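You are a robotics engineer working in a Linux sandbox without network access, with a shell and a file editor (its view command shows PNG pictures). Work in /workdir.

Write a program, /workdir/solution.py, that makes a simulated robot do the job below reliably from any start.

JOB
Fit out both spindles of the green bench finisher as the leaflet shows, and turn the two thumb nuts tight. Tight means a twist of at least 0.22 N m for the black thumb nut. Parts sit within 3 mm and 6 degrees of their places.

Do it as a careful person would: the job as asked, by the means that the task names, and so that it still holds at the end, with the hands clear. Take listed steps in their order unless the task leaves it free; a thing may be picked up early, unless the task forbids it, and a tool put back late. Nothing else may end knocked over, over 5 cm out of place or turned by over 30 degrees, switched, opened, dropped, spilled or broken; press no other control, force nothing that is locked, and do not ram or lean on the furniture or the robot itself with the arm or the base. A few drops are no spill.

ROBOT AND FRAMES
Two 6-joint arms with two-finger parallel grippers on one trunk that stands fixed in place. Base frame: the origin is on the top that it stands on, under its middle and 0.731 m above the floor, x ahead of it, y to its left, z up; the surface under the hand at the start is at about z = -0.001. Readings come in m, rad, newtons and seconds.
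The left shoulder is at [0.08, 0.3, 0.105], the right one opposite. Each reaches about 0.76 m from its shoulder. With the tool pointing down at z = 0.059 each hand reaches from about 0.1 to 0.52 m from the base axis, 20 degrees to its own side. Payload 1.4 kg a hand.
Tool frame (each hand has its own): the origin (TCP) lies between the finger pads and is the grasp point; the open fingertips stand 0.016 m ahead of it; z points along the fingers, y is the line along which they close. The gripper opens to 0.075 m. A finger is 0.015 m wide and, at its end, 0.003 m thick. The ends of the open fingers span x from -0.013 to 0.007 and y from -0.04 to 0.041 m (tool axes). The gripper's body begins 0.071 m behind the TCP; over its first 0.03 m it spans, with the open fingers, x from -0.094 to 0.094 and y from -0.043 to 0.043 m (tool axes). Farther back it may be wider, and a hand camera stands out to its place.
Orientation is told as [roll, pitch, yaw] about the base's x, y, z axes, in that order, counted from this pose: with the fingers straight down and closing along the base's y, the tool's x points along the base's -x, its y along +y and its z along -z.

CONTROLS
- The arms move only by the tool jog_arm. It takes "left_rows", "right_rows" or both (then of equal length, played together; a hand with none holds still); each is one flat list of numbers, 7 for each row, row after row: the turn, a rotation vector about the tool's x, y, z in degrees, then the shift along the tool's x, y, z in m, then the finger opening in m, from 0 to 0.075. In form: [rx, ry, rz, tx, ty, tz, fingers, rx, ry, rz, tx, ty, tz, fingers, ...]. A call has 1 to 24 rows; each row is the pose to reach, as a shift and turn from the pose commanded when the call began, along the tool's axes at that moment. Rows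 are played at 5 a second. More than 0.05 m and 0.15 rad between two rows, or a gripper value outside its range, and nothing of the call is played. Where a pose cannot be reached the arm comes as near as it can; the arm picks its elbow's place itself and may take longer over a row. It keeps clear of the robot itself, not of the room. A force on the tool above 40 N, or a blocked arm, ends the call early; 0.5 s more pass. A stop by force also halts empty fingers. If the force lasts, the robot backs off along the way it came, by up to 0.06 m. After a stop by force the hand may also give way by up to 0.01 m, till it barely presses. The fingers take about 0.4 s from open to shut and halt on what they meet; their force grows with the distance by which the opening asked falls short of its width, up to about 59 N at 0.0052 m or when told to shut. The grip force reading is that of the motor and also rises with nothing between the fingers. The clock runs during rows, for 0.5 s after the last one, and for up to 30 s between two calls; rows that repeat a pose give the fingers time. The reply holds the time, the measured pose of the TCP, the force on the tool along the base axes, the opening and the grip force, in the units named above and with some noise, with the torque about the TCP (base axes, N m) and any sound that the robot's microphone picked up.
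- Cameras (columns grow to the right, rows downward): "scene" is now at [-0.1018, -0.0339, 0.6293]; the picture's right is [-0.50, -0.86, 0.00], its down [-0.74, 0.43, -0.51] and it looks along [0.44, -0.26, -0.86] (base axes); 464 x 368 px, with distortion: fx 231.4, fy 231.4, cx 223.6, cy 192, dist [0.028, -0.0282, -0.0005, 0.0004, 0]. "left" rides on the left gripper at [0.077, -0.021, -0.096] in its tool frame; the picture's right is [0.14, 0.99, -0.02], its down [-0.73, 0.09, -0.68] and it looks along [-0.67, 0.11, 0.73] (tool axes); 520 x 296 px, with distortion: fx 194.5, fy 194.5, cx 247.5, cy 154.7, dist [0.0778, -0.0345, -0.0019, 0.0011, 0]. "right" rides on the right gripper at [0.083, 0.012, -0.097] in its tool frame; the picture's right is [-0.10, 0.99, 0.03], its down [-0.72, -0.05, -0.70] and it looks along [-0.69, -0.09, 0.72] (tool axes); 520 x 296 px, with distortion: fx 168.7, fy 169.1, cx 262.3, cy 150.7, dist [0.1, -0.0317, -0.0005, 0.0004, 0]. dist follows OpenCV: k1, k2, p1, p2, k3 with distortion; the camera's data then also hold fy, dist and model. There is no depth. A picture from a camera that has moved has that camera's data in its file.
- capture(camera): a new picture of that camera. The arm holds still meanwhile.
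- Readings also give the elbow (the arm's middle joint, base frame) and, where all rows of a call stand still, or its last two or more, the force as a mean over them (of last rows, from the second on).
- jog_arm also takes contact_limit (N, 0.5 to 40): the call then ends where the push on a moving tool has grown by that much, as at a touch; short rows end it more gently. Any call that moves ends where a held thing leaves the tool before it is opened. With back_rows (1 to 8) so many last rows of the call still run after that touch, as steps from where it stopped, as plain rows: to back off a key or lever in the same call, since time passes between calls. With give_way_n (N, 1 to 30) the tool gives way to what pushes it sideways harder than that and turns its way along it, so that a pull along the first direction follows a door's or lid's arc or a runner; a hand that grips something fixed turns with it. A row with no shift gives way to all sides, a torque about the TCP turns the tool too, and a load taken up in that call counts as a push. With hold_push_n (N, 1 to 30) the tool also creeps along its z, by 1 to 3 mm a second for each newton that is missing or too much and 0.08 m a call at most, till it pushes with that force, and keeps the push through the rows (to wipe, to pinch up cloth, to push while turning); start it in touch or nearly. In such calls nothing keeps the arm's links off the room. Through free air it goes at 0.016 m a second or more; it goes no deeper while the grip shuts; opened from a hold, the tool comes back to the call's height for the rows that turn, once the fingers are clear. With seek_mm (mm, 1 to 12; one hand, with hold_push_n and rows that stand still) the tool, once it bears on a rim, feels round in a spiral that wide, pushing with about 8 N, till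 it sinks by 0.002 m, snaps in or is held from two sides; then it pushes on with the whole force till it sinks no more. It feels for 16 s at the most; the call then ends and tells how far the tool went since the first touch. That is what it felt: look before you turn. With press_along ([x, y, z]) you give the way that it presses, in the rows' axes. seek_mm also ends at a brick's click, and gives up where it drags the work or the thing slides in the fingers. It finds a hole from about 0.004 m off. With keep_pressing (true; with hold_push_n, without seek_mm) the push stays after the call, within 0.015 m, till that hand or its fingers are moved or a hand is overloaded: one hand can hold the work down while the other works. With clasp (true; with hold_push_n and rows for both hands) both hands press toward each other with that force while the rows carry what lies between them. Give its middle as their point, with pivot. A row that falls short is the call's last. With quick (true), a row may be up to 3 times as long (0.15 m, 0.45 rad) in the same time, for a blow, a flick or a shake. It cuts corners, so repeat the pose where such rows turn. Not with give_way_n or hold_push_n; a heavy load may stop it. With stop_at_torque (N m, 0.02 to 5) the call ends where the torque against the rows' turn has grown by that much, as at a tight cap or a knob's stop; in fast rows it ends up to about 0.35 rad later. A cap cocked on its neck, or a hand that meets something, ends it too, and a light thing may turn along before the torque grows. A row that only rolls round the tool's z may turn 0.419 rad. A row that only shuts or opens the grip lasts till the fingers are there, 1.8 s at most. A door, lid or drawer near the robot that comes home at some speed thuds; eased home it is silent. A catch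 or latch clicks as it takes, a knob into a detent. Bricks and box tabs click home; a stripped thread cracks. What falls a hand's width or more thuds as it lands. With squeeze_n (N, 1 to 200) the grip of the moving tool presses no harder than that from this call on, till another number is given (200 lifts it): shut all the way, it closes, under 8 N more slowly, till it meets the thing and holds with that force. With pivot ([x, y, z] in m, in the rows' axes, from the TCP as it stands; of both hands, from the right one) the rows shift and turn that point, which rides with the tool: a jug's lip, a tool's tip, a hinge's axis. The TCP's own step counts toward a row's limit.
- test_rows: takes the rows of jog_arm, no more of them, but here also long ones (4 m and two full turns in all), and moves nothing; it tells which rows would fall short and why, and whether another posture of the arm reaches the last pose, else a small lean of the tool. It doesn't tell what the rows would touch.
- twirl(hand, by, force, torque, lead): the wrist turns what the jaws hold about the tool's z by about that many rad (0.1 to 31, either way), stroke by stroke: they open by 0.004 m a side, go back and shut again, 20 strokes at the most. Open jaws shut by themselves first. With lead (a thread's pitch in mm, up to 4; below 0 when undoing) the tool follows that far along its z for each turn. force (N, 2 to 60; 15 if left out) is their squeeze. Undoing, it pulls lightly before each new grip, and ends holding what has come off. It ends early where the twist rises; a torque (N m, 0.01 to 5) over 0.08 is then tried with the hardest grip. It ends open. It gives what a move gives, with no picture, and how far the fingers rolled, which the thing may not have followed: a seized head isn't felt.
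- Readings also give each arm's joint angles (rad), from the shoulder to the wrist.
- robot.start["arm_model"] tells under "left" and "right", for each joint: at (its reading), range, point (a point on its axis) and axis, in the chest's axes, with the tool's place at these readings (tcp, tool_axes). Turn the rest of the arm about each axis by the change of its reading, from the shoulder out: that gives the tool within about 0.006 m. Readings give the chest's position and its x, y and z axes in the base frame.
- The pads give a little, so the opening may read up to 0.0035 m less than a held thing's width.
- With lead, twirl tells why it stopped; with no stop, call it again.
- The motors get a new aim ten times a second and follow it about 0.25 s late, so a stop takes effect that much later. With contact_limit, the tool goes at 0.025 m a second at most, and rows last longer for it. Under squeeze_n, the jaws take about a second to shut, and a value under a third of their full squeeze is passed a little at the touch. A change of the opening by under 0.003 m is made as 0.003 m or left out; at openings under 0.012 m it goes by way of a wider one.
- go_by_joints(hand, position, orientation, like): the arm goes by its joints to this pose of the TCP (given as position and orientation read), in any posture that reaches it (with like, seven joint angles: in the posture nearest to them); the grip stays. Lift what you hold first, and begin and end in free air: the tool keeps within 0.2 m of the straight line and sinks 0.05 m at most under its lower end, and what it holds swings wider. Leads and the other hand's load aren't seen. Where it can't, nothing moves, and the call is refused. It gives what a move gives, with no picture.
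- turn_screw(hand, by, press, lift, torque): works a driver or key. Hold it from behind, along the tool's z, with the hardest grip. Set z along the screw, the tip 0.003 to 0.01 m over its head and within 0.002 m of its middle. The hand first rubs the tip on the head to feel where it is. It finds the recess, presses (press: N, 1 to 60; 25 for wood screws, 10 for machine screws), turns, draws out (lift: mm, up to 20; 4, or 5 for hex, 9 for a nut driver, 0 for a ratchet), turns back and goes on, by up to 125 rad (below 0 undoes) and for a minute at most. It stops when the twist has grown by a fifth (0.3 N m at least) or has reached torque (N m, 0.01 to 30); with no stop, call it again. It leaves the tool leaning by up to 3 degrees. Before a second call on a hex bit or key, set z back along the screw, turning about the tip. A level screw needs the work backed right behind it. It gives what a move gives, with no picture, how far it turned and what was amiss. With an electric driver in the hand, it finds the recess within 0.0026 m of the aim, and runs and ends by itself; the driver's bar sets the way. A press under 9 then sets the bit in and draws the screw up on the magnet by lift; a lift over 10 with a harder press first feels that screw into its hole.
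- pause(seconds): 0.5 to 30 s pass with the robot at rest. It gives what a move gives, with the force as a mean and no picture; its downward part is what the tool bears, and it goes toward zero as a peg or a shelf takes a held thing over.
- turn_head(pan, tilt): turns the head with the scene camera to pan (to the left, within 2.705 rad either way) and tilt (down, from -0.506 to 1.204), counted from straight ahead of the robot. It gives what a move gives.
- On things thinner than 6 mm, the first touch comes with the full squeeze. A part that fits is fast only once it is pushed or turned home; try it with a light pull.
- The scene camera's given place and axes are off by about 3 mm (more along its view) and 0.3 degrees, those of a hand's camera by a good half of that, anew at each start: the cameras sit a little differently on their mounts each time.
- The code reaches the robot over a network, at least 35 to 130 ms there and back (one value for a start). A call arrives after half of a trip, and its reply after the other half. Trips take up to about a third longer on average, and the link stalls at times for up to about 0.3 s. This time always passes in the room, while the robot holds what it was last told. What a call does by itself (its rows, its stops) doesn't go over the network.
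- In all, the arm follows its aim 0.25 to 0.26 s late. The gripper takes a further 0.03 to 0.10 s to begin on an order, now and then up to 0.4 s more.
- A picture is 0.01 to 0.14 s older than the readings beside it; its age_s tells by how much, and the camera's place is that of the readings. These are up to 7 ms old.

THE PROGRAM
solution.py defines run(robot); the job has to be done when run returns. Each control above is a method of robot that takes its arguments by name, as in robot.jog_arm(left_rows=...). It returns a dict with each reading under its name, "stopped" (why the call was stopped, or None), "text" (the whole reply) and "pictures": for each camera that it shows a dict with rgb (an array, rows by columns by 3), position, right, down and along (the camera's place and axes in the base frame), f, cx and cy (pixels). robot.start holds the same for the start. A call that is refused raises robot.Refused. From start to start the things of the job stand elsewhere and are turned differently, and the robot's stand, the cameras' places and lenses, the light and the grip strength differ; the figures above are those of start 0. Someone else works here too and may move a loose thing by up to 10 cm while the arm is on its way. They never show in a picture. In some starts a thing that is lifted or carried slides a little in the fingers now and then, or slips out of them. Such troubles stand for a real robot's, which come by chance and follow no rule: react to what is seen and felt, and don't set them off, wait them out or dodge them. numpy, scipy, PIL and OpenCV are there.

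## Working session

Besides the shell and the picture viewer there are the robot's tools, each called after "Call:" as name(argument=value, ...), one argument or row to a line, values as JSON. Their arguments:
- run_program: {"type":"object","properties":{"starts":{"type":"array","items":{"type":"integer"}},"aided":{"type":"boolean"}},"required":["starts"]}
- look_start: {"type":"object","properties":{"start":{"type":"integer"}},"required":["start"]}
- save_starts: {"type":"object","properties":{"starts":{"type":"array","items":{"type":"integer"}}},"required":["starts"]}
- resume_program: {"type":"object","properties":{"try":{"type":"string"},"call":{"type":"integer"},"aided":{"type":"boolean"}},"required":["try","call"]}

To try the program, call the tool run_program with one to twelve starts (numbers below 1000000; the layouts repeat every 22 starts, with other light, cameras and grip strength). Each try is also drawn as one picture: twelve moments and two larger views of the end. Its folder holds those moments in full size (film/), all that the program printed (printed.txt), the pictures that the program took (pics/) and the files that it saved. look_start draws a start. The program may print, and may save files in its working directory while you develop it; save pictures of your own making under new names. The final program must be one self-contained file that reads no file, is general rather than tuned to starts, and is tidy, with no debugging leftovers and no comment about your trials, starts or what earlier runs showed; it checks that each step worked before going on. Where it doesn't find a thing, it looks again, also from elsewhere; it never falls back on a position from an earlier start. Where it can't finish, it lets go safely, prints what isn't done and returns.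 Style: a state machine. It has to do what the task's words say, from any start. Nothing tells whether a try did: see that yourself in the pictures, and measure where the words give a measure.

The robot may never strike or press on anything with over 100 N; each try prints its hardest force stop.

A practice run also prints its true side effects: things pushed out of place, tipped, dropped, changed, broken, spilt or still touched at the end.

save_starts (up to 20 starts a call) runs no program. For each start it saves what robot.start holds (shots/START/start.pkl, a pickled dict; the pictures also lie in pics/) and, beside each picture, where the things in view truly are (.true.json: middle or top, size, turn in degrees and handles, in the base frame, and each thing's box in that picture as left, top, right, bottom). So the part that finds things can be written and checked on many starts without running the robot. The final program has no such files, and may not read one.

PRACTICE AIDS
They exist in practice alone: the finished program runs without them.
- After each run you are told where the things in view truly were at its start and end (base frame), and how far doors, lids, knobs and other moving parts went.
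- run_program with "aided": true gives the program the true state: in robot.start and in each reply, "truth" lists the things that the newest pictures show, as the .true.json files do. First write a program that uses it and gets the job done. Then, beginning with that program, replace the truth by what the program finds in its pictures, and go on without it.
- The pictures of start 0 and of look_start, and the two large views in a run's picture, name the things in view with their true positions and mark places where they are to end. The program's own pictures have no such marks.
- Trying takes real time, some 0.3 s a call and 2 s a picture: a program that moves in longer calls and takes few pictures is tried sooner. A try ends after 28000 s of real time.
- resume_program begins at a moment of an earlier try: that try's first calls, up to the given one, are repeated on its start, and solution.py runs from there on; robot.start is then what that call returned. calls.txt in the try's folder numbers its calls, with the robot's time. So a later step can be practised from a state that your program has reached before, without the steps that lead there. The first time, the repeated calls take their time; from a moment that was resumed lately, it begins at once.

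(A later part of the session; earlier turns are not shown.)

Call:
run_program(
  starts=[4001,4002,4003,4004,4005,4006,4007,4008,4009,4010,4011],
)

```text
start 4001: the program ran to its end; ended at 1723 s after 974 calls; force stops 0; side effects: none; picture: runs/041_start4001/film.png
truly, at the start (base frame, m): steel flange middle [0.261, -0.125, -0.002], turned 119.0 degrees; red sanding drum middle [0.295, -0.218, 0.01], turned 117.0 degrees; blue spacer middle [0.525, 0.045, 0.001], turned -128.0 degrees; yellow sanding drum middle [0.252, -0.413, 0.007], turned 170.0 degrees; blue spacer middle [0.38, -0.005, 0.001], turned 13.0 degrees; brass burnishing disc middle [0.342, -0.532, 0.001], turned 22.0 degrees; steel flange middle [0.606, 0.01, -0.002], turned 94.0 degrees; steel flange middle [0.568, -0.487, -0.002], turned 63.0 degrees; black round brush middle [0.363, -0.432, 0.012], turned -18.0 degrees; white felt mop middle [0.182, -0.102, 0.003], turned -71.0 degrees; blue spacer middle [0.143, -0.016, 0.001], turned 1.0 degrees; brown round brush middle [0.275, -0.326, 0.012], turned -74.0 degrees; black thumb nut middle [0.182, -0.297, 0.002], turned -160.0 degrees; black thumb nut middle [0.18, -0.499, 0.002], turned -67.0 degrees; pink buckle strap middle [0.463, 0.267, 0.023], turned 1.0 degrees; pink heel cup middle [0.456, 0.347, 0.018], turned 1.0 degrees
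truly, at the end (base frame, m): steel flange middle [0.39, -0.169, 0.059], turned 132.0 degrees; red sanding drum middle [0.389, -0.169, 0.081], turned 114.0 degrees; blue spacer middle [0.39, -0.168, 0.151], turned -119.0 degrees; yellow sanding drum middle [0.39, -0.169, 0.128], turned 90.0 degrees; blue spacer middle [0.39, -0.169, 0.106], turned -11.0 degrees; brass burnishing disc middle [0.39, -0.169, 0.167], turned -135.0 degrees; steel flange middle [0.392, -0.32, 0.182], turned 163.0 degrees; steel flange middle [0.389, -0.169, 0.181], turned 81.0 degrees; black round brush middle [0.392, -0.32, 0.083], turned -5.0 degrees; white felt mop middle [0.393, -0.32, 0.113], turned -116.0 degrees; blue spacer middle [0.393, -0.32, 0.131], turned -67.0 degrees; brown round brush middle [0.392, -0.32, 0.158], turned -58.0 degrees; black thumb nut middle [0.39, -0.169, 0.196], turned -42.0 degrees; black thumb nut middle [0.392, -0.32, 0.197], turned -62.0 degrees; right black outsole middle [0.287, 0.383, 0.011], turned -1.0 degrees; right cork midsole middle [0.319, 0.278, 0.0], turned 9.0 degrees
left; 0; None; !579 pick: right arm was stopped in row 7 (right hand): the held thing left t

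start 4002: the program ran to its end; ended at 1405 s after 780 calls; force stops 0; side effects: none; picture: runs/041_start4002/film.png
truly, at the start (base frame, m): steel flange middle [0.546, -0.499, -0.002], turned -35.0 degrees; red sanding drum middle [0.189, -0.078, 0.009], turned -140.0 degrees; blue spacer middle [0.231, -0.516, 0.0], turned 177.0 degrees; yellow sanding drum middle [0.268, -0.229, 0.007], turned -100.0 degrees; blue spacer middle [0.217, -0.016, 0.0], turned 31.0 degrees; brass burnishing disc middle [0.457, -0.452, 0.001], turned -171.0 degrees; steel flange middle [0.338, 0.046, -0.002], turned -153.0 degrees; steel flange middle [0.494, -0.332, -0.002], turned 133.0 degrees; black round brush middle [0.188, -0.236, 0.011], turned -132.0 degrees; white felt mop middle [0.496, 0.008, 0.003], turned -26.0 degrees; blue spacer middle [0.414, -0.095, 0.0], turned -113.0 degrees; brown round brush middle [0.348, -0.443, 0.011], turned -65.0 degrees; steel flange middle [0.177, -0.4, -0.002], turned 3.0 degrees; black thumb nut middle [0.487, -0.122, 0.002], turned 112.0 degrees; black thumb nut middle [0.268, -0.057, 0.002], turned -70.0 degrees; pink heel cup middle [0.475, 0.325, 0.017], turned -1.0 degrees
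truly, at the end (base frame, m): steel flange middle [0.391, -0.191, 0.168], turned 4.0 degrees; red sanding drum middle [0.391, -0.191, 0.075], turned 67.0 degrees; blue spacer middle [0.391, -0.192, 0.14], turned -113.0 degrees; yellow sanding drum middle [0.391, -0.192, 0.119], turned -109.0 degrees; blue spacer middle [0.392, -0.191, 0.098], turned 31.0 degrees; brass burnishing disc middle [0.391, -0.191, 0.155], turned -132.0 degrees; steel flange middle [0.388, -0.333, 0.054], turned 149.0 degrees; steel flange middle [0.388, -0.332, 0.169], turned -135.0 degrees; black round brush middle [0.388, -0.332, 0.077], turned 154.0 degrees; white felt mop middle [0.388, -0.332, 0.104], turned 41.0 degrees; brown round brush middle [0.388, -0.332, 0.146], turned -45.0 degrees; steel flange middle [0.391, -0.192, 0.054], turned -179.0 degrees; black thumb nut middle [0.388, -0.332, 0.182], turned 17.0 degrees; black thumb nut middle [0.391, -0.191, 0.181], turned -54.0 degrees; right black outsole middle [0.337, 0.358, 0.012], turned -18.0 degrees; right cork midsole middle [0.319, 0.242, 0.0], turned -1.0 degrees
left; 0; None; !56 pick: flange is not in the fingers

start 4003: the program ran to its end; ended at 1722 s after 939 calls; force stops 0; side effects: none; picture: runs/041_start4003/film.png
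truly, at the start (base frame, m): steel flange middle [0.525, -0.029, 0.003], turned 66.0 degrees; red sanding drum middle [0.167, -0.32, 0.015], turned 171.0 degrees; blue spacer middle [0.294, -0.195, 0.006], turned 127.0 degrees; yellow sanding drum middle [0.221, -0.209, 0.013], turned 91.0 degrees; brass burnishing disc middle [0.298, -0.261, 0.007], turned -142.0 degrees; steel flange middle [0.323, -0.093, 0.003], turned 106.0 degrees; steel flange middle [0.233, -0.372, 0.003], turned 102.0 degrees; black round brush middle [0.308, -0.432, 0.017], turned 10.0 degrees; white felt mop middle [0.328, -0.524, 0.009], turned -94.0 degrees; blue spacer middle [0.138, -0.548, 0.006], turned 145.0 degrees; brown round brush middle [0.436, -0.555, 0.017], turned -125.0 degrees; steel flange middle [0.299, -0.609, 0.003], turned -88.0 degrees; black thumb nut middle [0.47, -0.069, 0.008], turned -154.0 degrees; black thumb nut middle [0.61, -0.578, 0.008], turned 98.0 degrees; pink heel cup middle [0.458, 0.283, 0.022], turned 5.0 degrees; pink buckle strap middle [0.47, 0.205, 0.027], turned 5.0 degrees
truly, at the end (base frame, m): steel flange middle [0.437, -0.386, 0.191], turned 26.0 degrees; red sanding drum middle [0.425, -0.232, 0.088], turned -5.0 degrees; blue spacer middle [0.436, -0.386, 0.139], turned 143.0 degrees; yellow sanding drum middle [0.424, -0.233, 0.136], turned 98.0 degrees; blue spacer middle [0.425, -0.232, 0.159], turned 88.0 degrees; brass burnishing disc middle [0.425, -0.232, 0.176], turned -148.0 degrees; steel flange middle [0.425, -0.232, 0.066], turned -162.0 degrees; steel flange middle [0.437, -0.386, 0.066], turned -15.0 degrees; black round brush middle [0.438, -0.387, 0.09], turned 31.0 degrees; white felt mop middle [0.438,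 -0.386, 0.12], turned -62.0 degrees; blue spacer middle [0.425, -0.232, 0.113], turned -136.0 degrees; brown round brush middle [0.437, -0.387, 0.166], turned -97.0 degrees; steel flange middle [0.424, -0.232, 0.19], turned 119.0 degrees; black thumb nut middle [0.425, -0.232, 0.205], turned 176.0 degrees; black thumb nut middle [0.437, -0.386, 0.206], turned -27.0 degrees; right black outsole middle [0.241, 0.301, 0.016], turned 10.0 degrees
left; 0; None; !84 pick: right arm was stopped in row 6 (right hand): the held thing left t

start 4004: the program ran to its end; ended at 1454 s after 837 calls; force stops 0; side effects: none; picture: runs/041_start4004/film.png
truly, at the start (base frame, m): steel flange middle [0.498, -0.37, 0.004], turned 95.0 degrees; red sanding drum middle [0.245, -0.323, 0.015], turned 104.0 degrees; blue spacer middle [0.192, -0.134, 0.007], turned -72.0 degrees; yellow sanding drum middle [0.089, -0.099, 0.013], turned -36.0 degrees; blue spacer middle [0.146, 0.035, 0.007], turned 27.0 degrees; brass burnishing disc middle [0.363, -0.06, 0.007], turned 92.0 degrees; steel flange middle [0.452, 0.06, 0.004], turned -140.0 degrees; steel flange middle [0.32, 0.051, 0.004], turned 81.0 degrees; black round brush middle [0.293, -0.204, 0.017], turned -32.0 degrees; white felt mop middle [0.508, -0.001, 0.009], turned -24.0 degrees; blue spacer middle [0.508, -0.546, 0.007], turned 109.0 degrees; brown round brush middle [0.263, -0.504, 0.017], turned -115.0 degrees; steel flange middle [0.483, -0.429, 0.004], turned 96.0 degrees; black thumb nut middle [0.226, -0.015, 0.008], turned -64.0 degrees; black thumb nut middle [0.393, -0.458, 0.008], turned 162.0 degrees; pink buckle strap middle [0.438, 0.248, 0.032], turned 4.0 degrees
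truly, at the end (base frame, m): steel flange middle [0.392, -0.198, 0.06], turned 95.0 degrees; red sanding drum middle [0.391, -0.198, 0.081], turned 131.0 degrees; blue spacer middle [0.392, -0.198, 0.103], turned 32.0 degrees; yellow sanding drum middle [0.391, -0.198, 0.124], turned 86.0 degrees; blue spacer middle [0.402, -0.336, 0.127], turned -64.0 degrees; brass burnishing disc middle [0.392, -0.197, 0.16], turned -124.0 degrees; steel flange middle [0.402, -0.336, 0.173], turned 157.0 degrees; steel flange middle [0.402, -0.336, 0.06], turned 18.0 degrees; black round brush middle [0.402, -0.337, 0.083], turned -53.0 degrees; white felt mop middle [0.402, -0.337, 0.11], turned -18.0 degrees; blue spacer middle [0.392, -0.197, 0.145], turned 162.0 degrees; brown round brush middle [0.402, -0.336, 0.151], turned -71.0 degrees; steel flange middle [0.391, -0.197, 0.173], turned 94.0 degrees; black thumb nut middle [0.402, -0.337, 0.187], turned -105.0 degrees; black thumb nut middle [0.391, -0.198, 0.186], turned -121.0 degrees; right black outsole middle [0.262, 0.334, 0.019], turned 1.0 degrees
left; 0; None

start 4005: the program ran to its end; ended at 1524 s after 847 calls; force stops 0; side effects: none; picture: runs/041_start4005/film.png
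truly, at the start (base frame, m): steel flange middle [0.277, -0.009, -0.005], turned -19.0 degrees; red sanding drum middle [0.281, -0.443, 0.006], turned 119.0 degrees; blue spacer middle [0.28, 0.107, -0.002], turned 28.0 degrees; yellow sanding drum middle [0.222, -0.092, 0.004], turned -156.0 degrees; blue spacer middle [0.271, -0.152, -0.002], turned -49.0 degrees; brass burnishing disc middle [0.48, -0.381, -0.002], turned 25.0 degrees; steel flange middle [0.543, 0.044, -0.005], turned -10.0 degrees; black round brush middle [0.409, -0.004, 0.008], turned -161.0 degrees; white felt mop middle [0.396, 0.122, 0.0], turned -50.0 degrees; blue spacer middle [0.143, 0.098, -0.002], turned -37.0 degrees; brown round brush middle [0.269, -0.345, 0.008], turned -83.0 degrees; steel flange middle [0.463, -0.27, -0.005], turned 132.0 degrees; black thumb nut middle [0.149, -0.287, -0.001], turned -4.0 degrees; black thumb nut middle [0.449, -0.079, -0.001], turned -122.0 degrees; pink buckle strap middle [0.424, 0.295, 0.019], turned 5.0 degrees; pink heel cup middle [0.413, 0.371, 0.014], turned 5.0 degrees
truly, at the end (base frame, m): red sanding drum middle [0.38, -0.151, 0.07], turned 77.0 degrees; blue spacer middle [0.381, -0.151, 0.133], turned -126.0 degrees; yellow sanding drum middle [0.38, -0.151, 0.113], turned 168.0 degrees; brass burnishing disc middle [0.381, -0.151, 0.148], turned -71.0 degrees; steel flange middle [0.381, -0.151, 0.16], turned -80.0 degrees; steel flange middle [0.392, -0.287, 0.161], turned 90.0 degrees; black round brush middle [0.392, -0.287, 0.072], turned -72.0 degrees; white felt mop middle [0.392, -0.287, 0.099], turned -110.0 degrees; blue spacer middle [0.38, -0.151, 0.093], turned 135.0 degrees; brown round brush middle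 [0.392, -0.287, 0.14], turned -54.0 degrees; steel flange middle [0.381, -0.151, 0.05], turned 122.0 degrees; black thumb nut middle [0.381, -0.151, 0.174], turned 14.0 degrees; black thumb nut middle [0.392, -0.287, 0.175], turned 49.0 degrees; right black outsole middle [0.257, 0.373, 0.009], turned 5.0 degrees; right cork midsole middle [0.265, 0.275, -0.002], turned 5.0 degrees; pink heel cup middle [0.413, 0.371, 0.014], turned 5.0 degrees
left; 0; None

start 4006: the program ran to its end; ended at 1577 s after 873 calls; force stops 0; side effects: none; picture: runs/041_start4006/film.png
truly, at the start (base frame, m): steel flange middle [0.231, -0.221, 0.004], turned 104.0 degrees; red sanding drum middle [0.202, -0.052, 0.015], turned -54.0 degrees; blue spacer middle [0.463, 0.099, 0.007], turned 80.0 degrees; yellow sanding drum middle [0.321, -0.034, 0.013], turned -79.0 degrees; blue spacer middle [0.155, -0.509, 0.007], turned -125.0 degrees; brass burnishing disc middle [0.389, 0.027, 0.007], turned 48.0 degrees; steel flange middle [0.426, -0.185, 0.004], turned 173.0 degrees; steel flange middle [0.117, -0.448, 0.004], turned -61.0 degrees; black round brush middle [0.18, -0.275, 0.017], turned -55.0 degrees; white felt mop middle [0.213, 0.074, 0.009], turned 163.0 degrees; blue spacer middle [0.456, -0.47, 0.007], turned -129.0 degrees; brown round brush middle [0.348, -0.377, 0.017], turned 66.0 degrees; black thumb nut middle [0.092, -0.152, 0.008], turned 62.0 degrees; black thumb nut middle [0.305, 0.016, 0.008], turned -171.0 degrees; pink buckle strap middle [0.382, 0.307, 0.032], turned 4.0 degrees; pink flower strap middle [0.39, 0.211, 0.026], turned 4.0 degrees
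truly, at the end (base frame, m): steel flange middle [0.336, -0.139, 0.172], turned -128.0 degrees; red sanding drum middle [0.337, -0.138, 0.081], turned 0.0 degrees; blue spacer middle [0.337, -0.139, 0.145], turned -167.0 degrees; yellow sanding drum middle [0.336, -0.139, 0.124], turned -39.0 degrees; blue spacer middle [0.337, -0.139, 0.103], turned -39.0 degrees; brass burnishing disc middle [0.336, -0.139, 0.16], turned 140.0 degrees; steel flange middle [0.347, -0.278, 0.173], turned -164.0 degrees; black round brush middle [0.348, -0.277, 0.083], turned 81.0 degrees; white felt mop middle [0.348, -0.277, 0.11], turned 67.0 degrees; brown round brush middle [0.348, -0.278, 0.151], turned 74.0 degrees; steel flange middle [0.337, -0.139, 0.06], turned 134.0 degrees; black thumb nut middle [0.337, -0.139, 0.186], turned -93.0 degrees; black thumb nut middle [0.348, -0.277, 0.187], turned -128.0 degrees; right black outsole middle [0.224, 0.403, 0.018], turned 8.0 degrees; right cork midsole middle [0.261, 0.284, 0.006], turned 28.0 degrees; pink buckle strap middle [0.382, 0.307, 0.032], turned 4.0 degrees
left; 0; None

start 4007: the program ran to its end; ended at 1552 s after 881 calls; force stops 0; side effects: none; picture: runs/041_start4007/film.png
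truly, at the start (base frame, m): steel flange middle [0.542, -0.074, -0.002], turned 123.0 degrees; red sanding drum middle [0.296, -0.157, 0.01], turned -130.0 degrees; blue spacer middle [0.174, -0.243, 0.001], turned -34.0 degrees; yellow sanding drum middle [0.32, -0.27, 0.008], turned 36.0 degrees; blue spacer middle [0.403, 0.002, 0.001], turned -178.0 degrees; brass burnishing disc middle [0.381, -0.091, 0.001], turned -158.0 degrees; steel flange middle [0.486, -0.187, -0.002], turned 46.0 degrees; steel flange middle [0.251, -0.211, -0.002], turned -163.0 degrees; black round brush middle [0.292, -0.435, 0.012], turned 50.0 degrees; white felt mop middle [0.279, -0.605, 0.004], turned -50.0 degrees; blue spacer middle [0.518, -0.5, 0.001], turned -63.0 degrees; brown round brush middle [0.379, -0.596, 0.012], turned -104.0 degrees; steel flange middle [0.511, -0.613, -0.002], turned -77.0 degrees; black thumb nut middle [0.181, -0.095, 0.003], turned 74.0 degrees; black thumb nut middle [0.142, -0.428, 0.003], turned -58.0 degrees; pink heel cup middle [0.432, 0.249, 0.018], turned 5.0 degrees
truly, at the end (base frame, m): steel flange middle [0.413, -0.423, 0.183], turned -104.0 degrees; red sanding drum middle [0.402, -0.271, 0.082], turned -95.0 degrees; blue spacer middle [0.401, -0.271, 0.106], turned -25.0 degrees; yellow sanding drum middle [0.401, -0.271, 0.129], turned 6.0 degrees; blue spacer middle [0.415, -0.423, 0.132], turned 117.0 degrees; brass burnishing disc middle [0.4, -0.271, 0.168], turned -83.0 degrees; black round brush middle [0.414, -0.423, 0.084], turned 71.0 degrees; white felt mop middle [0.415, -0.423, 0.113], turned -13.0 degrees; blue spacer middle [0.401, -0.271, 0.152], turned -162.0 degrees; brown round brush middle [0.414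, -0.423, 0.158], turned -80.0 degrees; steel flange middle [0.401, -0.271, 0.182], turned -12.0 degrees; black thumb nut middle [0.401, -0.271, 0.196], turned -156.0 degrees; black thumb nut middle [0.414, -0.423, 0.197], turned 52.0 degrees; right black outsole middle [0.24, 0.24, 0.01], turned 19.0 degrees; pink heel cup middle [0.432, 0.249, 0.018], turned 5.0 degrees; right cork midsole middle [0.285, 0.147, 0.0], turned 5.0 degrees
left; 0; None; !253 pick: spacer is not in the fingers

start 4008: the program ran to its end; ended at 1440 s after 862 calls; force stops 0; side effects: none; picture: runs/041_start4008/film.png
truly, at the start (base frame, m): steel flange middle [0.181, -0.233, 0.002], turned -155.0 degrees; red sanding drum middle [0.384, -0.101, 0.013], turned 71.0 degrees; blue spacer middle [0.593, -0.027, 0.005], turned -51.0 degrees; yellow sanding drum middle [0.392, -0.011, 0.011], turned 73.0 degrees; blue spacer middle [0.294, -0.061, 0.005], turned -165.0 degrees; brass burnishing disc middle [0.523, -0.032, 0.005], turned -166.0 degrees; steel flange middle [0.474, -0.106, 0.002], turned -78.0 degrees; steel flange middle [0.284, -0.595, 0.002], turned 86.0 degrees; black round brush middle [0.438, -0.53, 0.014], turned 60.0 degrees; white felt mop middle [0.136, -0.56, 0.007], turned 48.0 degrees; blue spacer middle [0.63, -0.576, 0.005], turned 180.0 degrees; brown round brush middle [0.226, -0.344, 0.014], turned -71.0 degrees; steel flange middle [0.22, -0.459, 0.002], turned -115.0 degrees; black thumb nut middle [0.273, -0.166, 0.006], turned 96.0 degrees; black thumb nut middle [0.389, -0.61, 0.006], turned -160.0 degrees; pink heel cup middle [0.48, 0.296, 0.024], turned 1.0 degrees
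truly, at the end (base frame, m): red sanding drum middle [0.414, -0.235, 0.077], turned 52.0 degrees; blue spacer middle [0.416, -0.369, 0.121], turned 42.0 degrees; yellow sanding drum middle [0.414, -0.234, 0.119], turned -51.0 degrees; blue spacer middle [0.413, -0.234, 0.099], turned 160.0 degrees; brass burnishing disc middle [0.413, -0.235, 0.14], turned -148.0 degrees; steel flange middle [0.413, -0.234, 0.152], turned -94.0 degrees; steel flange middle [0.414, -0.234, 0.057], turned 151.0 degrees; black round brush middle [0.416, -0.37, 0.079], turned 87.0 degrees; white felt mop middle [0.416, -0.37, 0.105], turned 89.0 degrees; blue spacer middle [0.274, -0.29, 0.008], turned -148.0 degrees; brown round brush middle [0.416, -0.37, 0.145], turned -89.0 degrees; steel flange middle [0.416, -0.37, 0.167], turned -95.0 degrees; black thumb nut middle [0.414, -0.234, 0.179], turned -170.0 degrees; black thumb nut middle [0.416, -0.37, 0.18], turned -5.0 degrees; right black outsole middle [0.285, 0.305, 0.015], turned -5.0 degrees; right cork midsole middle [0.327, 0.199, 0.004], turned 1.0 degrees
left; 0; None; !84 pick: flange is not in the fingers

start 4009: the program ran to its end; ended at 1616 s after 971 calls; force stops 0; side effects: none; picture: runs/041_start4009/film.png
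truly, at the start (base frame, m): steel flange middle [0.204, -0.492, 0.004], turned -22.0 degrees; red sanding drum middle [0.076, -0.462, 0.015], turned 143.0 degrees; blue spacer middle [0.159, -0.614, 0.007], turned 35.0 degrees; yellow sanding drum middle [0.275, -0.207, 0.013], turned 172.0 degrees; blue spacer middle [0.158, -0.166, 0.007], turned -173.0 degrees; brass burnishing disc middle [0.162, -0.302, 0.007], turned 136.0 degrees; steel flange middle [0.439, -0.254, 0.004], turned 28.0 degrees; steel flange middle [0.384, -0.136, 0.004], turned 112.0 degrees; white felt mop middle [0.452, -0.059, 0.009], turned 166.0 degrees; blue spacer middle [0.086, -0.138, 0.007], turned 4.0 degrees; brown round brush middle [0.286, -0.666, 0.018], turned 89.0 degrees; steel flange middle [0.419, -0.578, 0.004], turned 173.0 degrees; black thumb nut middle [0.434, -0.366, 0.008], turned -56.0 degrees; black thumb nut middle [0.257, -0.078, 0.008], turned 113.0 degrees; pink heel cup middle [0.448, 0.207, 0.026], turned -2.0 degrees; right black outsole middle [0.283, 0.231, 0.017], turned -5.0 degrees
truly, at the end (base frame, m): red sanding drum middle [0.356, -0.312, 0.086], turned -23.0 degrees; blue spacer middle [0.357, -0.312, 0.11], turned 112.0 degrees; yellow sanding drum middle [0.356, -0.312, 0.132], turned 145.0 degrees; blue spacer middle [0.356, -0.313, 0.154], turned -41.0 degrees; brass burnishing disc middle [0.356, -0.312, 0.17], turned 59.0 degrees; steel flange middle [0.351, -0.461, 0.185], turned -1.0 degrees; black round brush middle [0.351, -0.461, 0.088], turned 10.0 degrees; white felt mop middle [0.351, -0.461, 0.117], turned -4.0 degrees; blue spacer middle [0.352, -0.462, 0.135], turned -80.0 degrees; brown round brush middle [0.351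, -0.461, 0.161], turned -106.0 degrees; steel flange middle [0.357, -0.312, 0.184], turned -175.0 degrees; black thumb nut middle [0.351, -0.461, 0.199], turned -41.0 degrees; black thumb nut middle [0.356, -0.312, 0.198], turned 27.0 degrees; right black outsole middle [0.283, 0.231, 0.017], turned -5.0 degrees; pink heel cup middle [0.448, 0.207, 0.026], turned -2.0 degrees; left black outsole middle [0.306, 0.585, 0.017], turned -2.0 degrees
left; 0; None

start 4010: the program ran to its end; ended at 1678 s after 905 calls; force stops 0; side effects: none; picture: runs/041_start4010/film.png
truly, at the start (base frame, m): steel flange middle [0.481, -0.026, 0.0], turned -97.0 degrees; red sanding drum middle [0.292, -0.13, 0.011], turned -115.0 degrees; blue spacer middle [0.514, 0.081, 0.003], turned -174.0 degrees; yellow sanding drum middle [0.363, -0.079, 0.009], turned 176.0 degrees; blue spacer middle [0.121, -0.012, 0.003], turned 8.0 degrees; brass burnishing disc middle [0.146, -0.316, 0.003], turned -19.0 degrees; steel flange middle [0.469, -0.112, 0.0], turned -50.0 degrees; steel flange middle [0.41, -0.04, 0.0], turned -102.0 degrees; black round brush middle [0.242, -0.224, 0.013], turned 61.0 degrees; white felt mop middle [0.127, -0.158, 0.005], turned 64.0 degrees; blue spacer middle [0.447, -0.45, 0.003], turned 131.0 degrees; brown round brush middle [0.087, -0.439, 0.013], turned -86.0 degrees; steel flange middle [0.47, -0.232, 0.0], turned 54.0 degrees; black thumb nut middle [0.329, 0.016, 0.004], turned -42.0 degrees; black thumb nut middle [0.174, -0.534, 0.004], turned -3.0 degrees; pink buckle strap middle [0.473, 0.265, 0.026], turned 0.0 degrees
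truly, at the end (base frame, m): steel flange middle [0.391, -0.175, 0.057], turned -90.0 degrees; red sanding drum middle [0.391, -0.175, 0.077], turned -135.0 degrees; blue spacer middle [0.391, -0.175, 0.141], turned 99.0 degrees; yellow sanding drum middle [0.391, -0.175, 0.121], turned -142.0 degrees; blue spacer middle [0.391, -0.174, 0.1], turned 116.0 degrees; brass burnishing disc middle [0.391, -0.174, 0.156], turned 178.0 degrees; steel flange middle [0.391, -0.174, 0.169], turned 117.0 degrees; steel flange middle [0.391, -0.314, 0.057], turned 21.0 degrees; black round brush middle [0.391, -0.313, 0.079], turned 4.0 degrees; white felt mop middle [0.391, -0.313, 0.106], turned -90.0 degrees; blue spacer middle [0.391, -0.314, 0.123], turned 147.0 degrees; brown round brush middle [0.391, -0.314, 0.148], turned 180.0 degrees; steel flange middle [0.391, -0.314, 0.17], turned 61.0 degrees; black thumb nut middle [0.392, -0.174, 0.183], turned -32.0 degrees; black thumb nut middle [0.391, -0.314, 0.183], turned -116.0 degrees; right black outsole middle [0.335, 0.369, 0.013], turned 18.0 degrees
left; 0; None; !134 pick: black brush is not in the fingers

start 4011: the program ran to its end; ended at 1484 s after 842 calls; force stops 0; side effects: none; picture: runs/041_start4011/film.png
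truly, at the start (base frame, m): steel flange middle [0.499, -0.017, -0.002], turned -78.0 degrees; red sanding drum middle [0.208, -0.323, 0.008], turned 136.0 degrees; blue spacer middle [0.332, 0.067, 0.0], turned -54.0 degrees; yellow sanding drum middle [0.439, 0.074, 0.006], turned -14.0 degrees; blue spacer middle [0.103, -0.1, 0.0], turned 2.0 degrees; brass burnishing disc middle [0.487, -0.164, 0.001], turned 152.0 degrees; steel flange middle [0.147, -0.534, -0.002], turned -130.0 degrees; steel flange middle [0.251, 0.077, -0.002], turned 52.0 degrees; black round brush middle [0.358, -0.032, 0.01], turned -127.0 degrees; white felt mop middle [0.307, -0.158, 0.003], turned 162.0 degrees; blue spacer middle [0.409, -0.424, 0.0], turned -43.0 degrees; brown round brush middle [0.288, -0.387, 0.01], turned 67.0 degrees; steel flange middle [0.461, -0.419, -0.002], turned 48.0 degrees; black thumb nut middle [0.272, -0.107, 0.002], turned -173.0 degrees; black thumb nut middle [0.462, -0.258, 0.002], turned -165.0 degrees; pink buckle strap middle [0.462, 0.272, 0.025], turned 1.0 degrees
truly, at the end (base frame, m): steel flange middle [0.386, -0.172, 0.159], turned -81.0 degrees; red sanding drum middle [0.386, -0.173, 0.071], turned -151.0 degrees; yellow sanding drum middle [0.386, -0.172, 0.113], turned -149.0 degrees; blue spacer middle [0.387, -0.173, 0.093], turned 103.0 degrees; brass burnishing disc middle [0.386, -0.172, 0.147], turned -167.0 degrees; black round brush middle [0.388, -0.305, 0.073], turned -168.0 degrees; white felt mop middle [0.388, -0.306, 0.099], turned 153.0 degrees; blue spacer middle [0.386, -0.172, 0.133], turned -88.0 degrees; brown round brush middle [0.388, -0.306, 0.139], turned 86.0 degrees; steel flange middle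 [0.388, -0.306, 0.16], turned 58.0 degrees; black thumb nut middle [0.387, -0.173, 0.172], turned -42.0 degrees; black thumb nut middle [0.388, -0.306, 0.173], turned -144.0 degrees; right black outsole middle [0.288, 0.382, 0.011], turned 6.0 degrees; right cork midsole middle [0.302, 0.262, 0.0], turned 1.0 degrees; pink heel cup middle [0.456, 0.357, 0.02], turned 1.0 degrees; pink buckle strap middle [0.462, 0.272, 0.025], turned 1.0 degrees
left; 0; None; !49 pick: right arm was stopped in row 6 (right hand): the held thing left t; !86 pick: flange is not in the fingers; !144 pick: right arm was stopped in row 6 (right hand): the held thing left t
```

```bash
cd /workdir; ls runs | tail -15; cat runs/041_start4008/out.txt | cut -c1-220 | tail -120
```

```text
040_start3021
040_start3022
040_start3023
040_start3024
041_start4001
041_start4002
041_start4003
041_start4004
041_start4005
041_start4006
041_start4007
041_start4008
041_start4009
041_start4010
041_start4011
  load 0.79 [1.7 0.  2.3] [-0.9 -3.  10. ]
   try [1.1 1.1 0. ] [0.8 1.1 0. ] [ 2.2 -0.4 -8.6] 21.92 
   stuck 52.47 26.26 
   on 0.8 0.0 [2.6 2.6 0. ]
@ 263 plan spacer [292.4 -59.2] right -0.44 19.54
  spot 0.83 [ 0.4 -0.8  0. ]
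  grip 21.3 23.64 [-0.5 -0.4 -0.3]
  load 0.64 [ 1.4 -0.   5.5] [ 1.5 -2.2  5.6]
   try [ 0.9 -1.3 -0. ] [ 0.9 -1.5 -0. ] [ 2.6 -0.2 -7.6] 19.08 
   on 0.48 0.0 [ 0.8 -1.6  0. ]
@ 299 plan spacer [591.2 -24.7] right 0.65 12.13
  spot 0.72 [-4.4  0.4  0. ]
  grip 22.4 23.64 [ 1.2  0.7 -0. ]
@ 320 plan spacer [390. -95.] right -0.44 20.69
  spot 0.87 [ 0.4 -0.2  0. ]
  grip 22.4 23.64 [ 1.   0.8 -0.7]
  load 0.66 [0.6 0.  4.6] [ 1.  -1.7  4.8]
   try [1.6 1.6 0. ] [1.4 1.6 0. ] [ 1.9  0.2 -9.7] 20.78 
   on 0.57 0.0 [ 2.6  1.4 -0. ]
@ 344 plan yellow drum [391.1  -8.7] right -0.47 17.41
  spot 0.93 [-0.2  0.4  0. ]
  grip 36.0 39.75 [-0.7 -1.3 -0.3]
  load 0.75 [4.5 0.  0.2] [ 0.7 -2.8  5. ]
   try [ 0.9 -1.4 -0. ] [ 0.8 -1.2 -0. ] [ 4.5  0.5 -4.1] 26.17 
   on 0.58 0.0 [1.3 0.1 0. ]
@ 369 plan brown brush [ 225.7 -342.4] right -0.56 22.63
  spot 0.97 [-0.6 -0.   0. ]
  grip 32.2 34.09 [1.  0.5 1.4]
  load 0.71 [-1.2 -0.   7.5] [-1.  -3.   7.7]
   try [1.8 1.6 0. ] [1.7 1.5 0. ] [ 3.2  0.2 -7.5] 21.6 
   on 0.82 0.0 [1.  0.4 0. ]
@ 404 plan spacer [ 629.4 -573.6] right 0.75 -3.75
  spot 0.52 [-3.8  2.8  0. ]
  grip 21.3 23.68 [ 1.5 -1.4  3.7]
@ 426 plan spacer [ 405. -500.] right -0.44 20.7
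  spot 0.19 [-9.6 -1.3  0. ]
  grip 21.0 23.67 [-1.6  1.4 -0.1]
  load 0.43 [1.7 0.  5.8] [10.4  1.7  9.8]
   try [ 0.9 -1.   0. ] [ 0.8 -1.4  0. ] [ 2.8  0.2 -6.8] 24.87 
   on 0.54 9.62 [-0.4  2.6  0. ]
@ 455 plan brass disc [522.4 -29.4] right 0.5 19.01
  spot 0.82 [-0.3  0.3  0. ]
  grip 39.5 40.65 [ 1.4 -0.3 -1.9]
@ 477 plan brass disc [345. -80.] right -0.44 10.65
  spot 0.88 [ 0.3 -0.3 -0. ]
  grip 38.8 40.62 [-0.7  0.1 -1.1]
  load 0.75 [ 2.2 -0.   4.5] [ 1.6 -2.1  4.1]
   try [0.5 0.3 0. ] [0.7 0.1 0. ] [ 2.5  0.5 -5.7] 22.37 
   on 0.54 0.0 [ 3.1 -3.5  0. ]
@ 509 plan flange [ 472.6 -103.9] right -0.41 20.69
  spot 0.83 [ 0.2  0.2 -0. ]
  grip 33.9 35.93 [-1.7 -1.  -1.2]
  load 0.65 [ 0.9 -0.   7.9] [-0.5 -1.9 11.6]
   try [ 1.1 -0.2  0. ] [ 1.1 -0.6  0. ] [ 4.4  0.7 -3.7] 28.34 
   on 0.47 0.0 [ 2.4 -4.7  0. ]
@ 531 plan flange [ 220.6 -458.1] right -0.41 20.69
  spot 0.77 [-0.9  0.3  0. ]
  grip 34.7 35.93 [ 2.8 -1.9  0.9]
  load 0.64 [-3.   0.   8.6] [ 0.8 -2.1 10.2]
   try [0. 0. 0.] [-0.   0.5  0. ] [ 2.9  0.8 -8.8] 22.01 
   on 0.81 0.0 [ 2.4 -0.6  0. ]
@ 569 plan thumb nut [ 272.1 -164.3] right -0.44 22.11
  spot 0.89 [0.3 0.3 0. ]
  grip 30.8 32.15 [ 0.  -0.8 -1.6]
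  load 0.64 [ 1.9 -0.   2.8] [ 1.6 -1.9  2.6]
   try [ 1.4 -1.6  0. ] [ 1.7 -1.5  0. ] [ 1.5 -0.9 -7.8] 22.79 
   sideways [0.6 1.7 2.2 0.3] [-1.1 -0.6 -0.8 -0.8] 
   on 0.62 0.14 [ 1.4 -2.8  0. ]
@ 608    stroke 9.0 31.5 
   stroke 12.0 31.1 
   stroke 8.0 30.8 
   stroke 12.0 30.8 
   stroke 11.0 31.1 
   stroke 10.0 31.1 
   stroke 10.0 31.1 
   stroke 11.0 30.8 
   stroke 11.0 30.8 
   stroke 12.0 31.1 
   stroke 12.0 31.1 
   stroke 12.0 30.8 
   stroke 13.0 30.4 
   stroke 12.0 30.8 
   stroke 13.0 31.1 
   stroke 11.0 31.1 
   stroke 9.0 30.8 
   stroke -20.0 30.4  stopped in row 15 (right hand): the torque grew by the amount asked; the commanded pose is now the measured one
   tighten 38.0 6.67 
   tighten 91.0 6.67 
@ 712 plan thumb nut [ 389.6 -607.7] right -0.44 15.22
  spot 0.9 [ 0.3 -0.3 -0. ]
  grip 30.4 32.17 [ 0.3  0.8 -0.5]
  load 0.63 [ 2.4 -0.   4.2] [ 1.8 -2.2  6.1]
   try [ 1.6 -0.4  0. ] [ 1.4 -0.9  0. ] [ 1.6 -1.4 -1.1] 38.98 
   try [ 1.8  0.4 -1.1] [2.6 0.5 0. ] [ 1.6 -0.3 -9.1] 22.5 
   sideways [0.4 1.6 1.5 0.3] [0.5 0.3 0.8 0.5] 
   on 0.51 0.0 [ 2.4 -4.   0. ]
@ 747    stroke 11.0 31.1 
   stroke 11.0 30.8 
   stroke 13.0 31.1 
   stroke 11.0 30.8 
   stroke 9.0 31.1 
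   stroke 12.0 30.8 
   stroke 9.0 31.1 
   stroke 10.0 30.8 
   stroke 9.0 31.1 
   stroke 9.0 31.1 
   stroke 10.0 30.8 
   stroke 11.0 31.1 
   stroke 13.0 30.4 
   stroke 7.0 31.1 
   stroke 14.0 30.4 
   stroke 7.0 31.1 
   stroke 11.0 30.4 
   stroke 11.0 31.1 
   stroke 11.0 30.8 
   stroke -23.0 30.8  stopped in row 10 (right hand): the torque grew by the amount asked; the commanded pose is now the measured one
   tighten 44.0 9.0 
   tighten 72.0 9.0 
@ 861 Both spindles are fitted out and both thumb nuts are tight.
@ 862 
```

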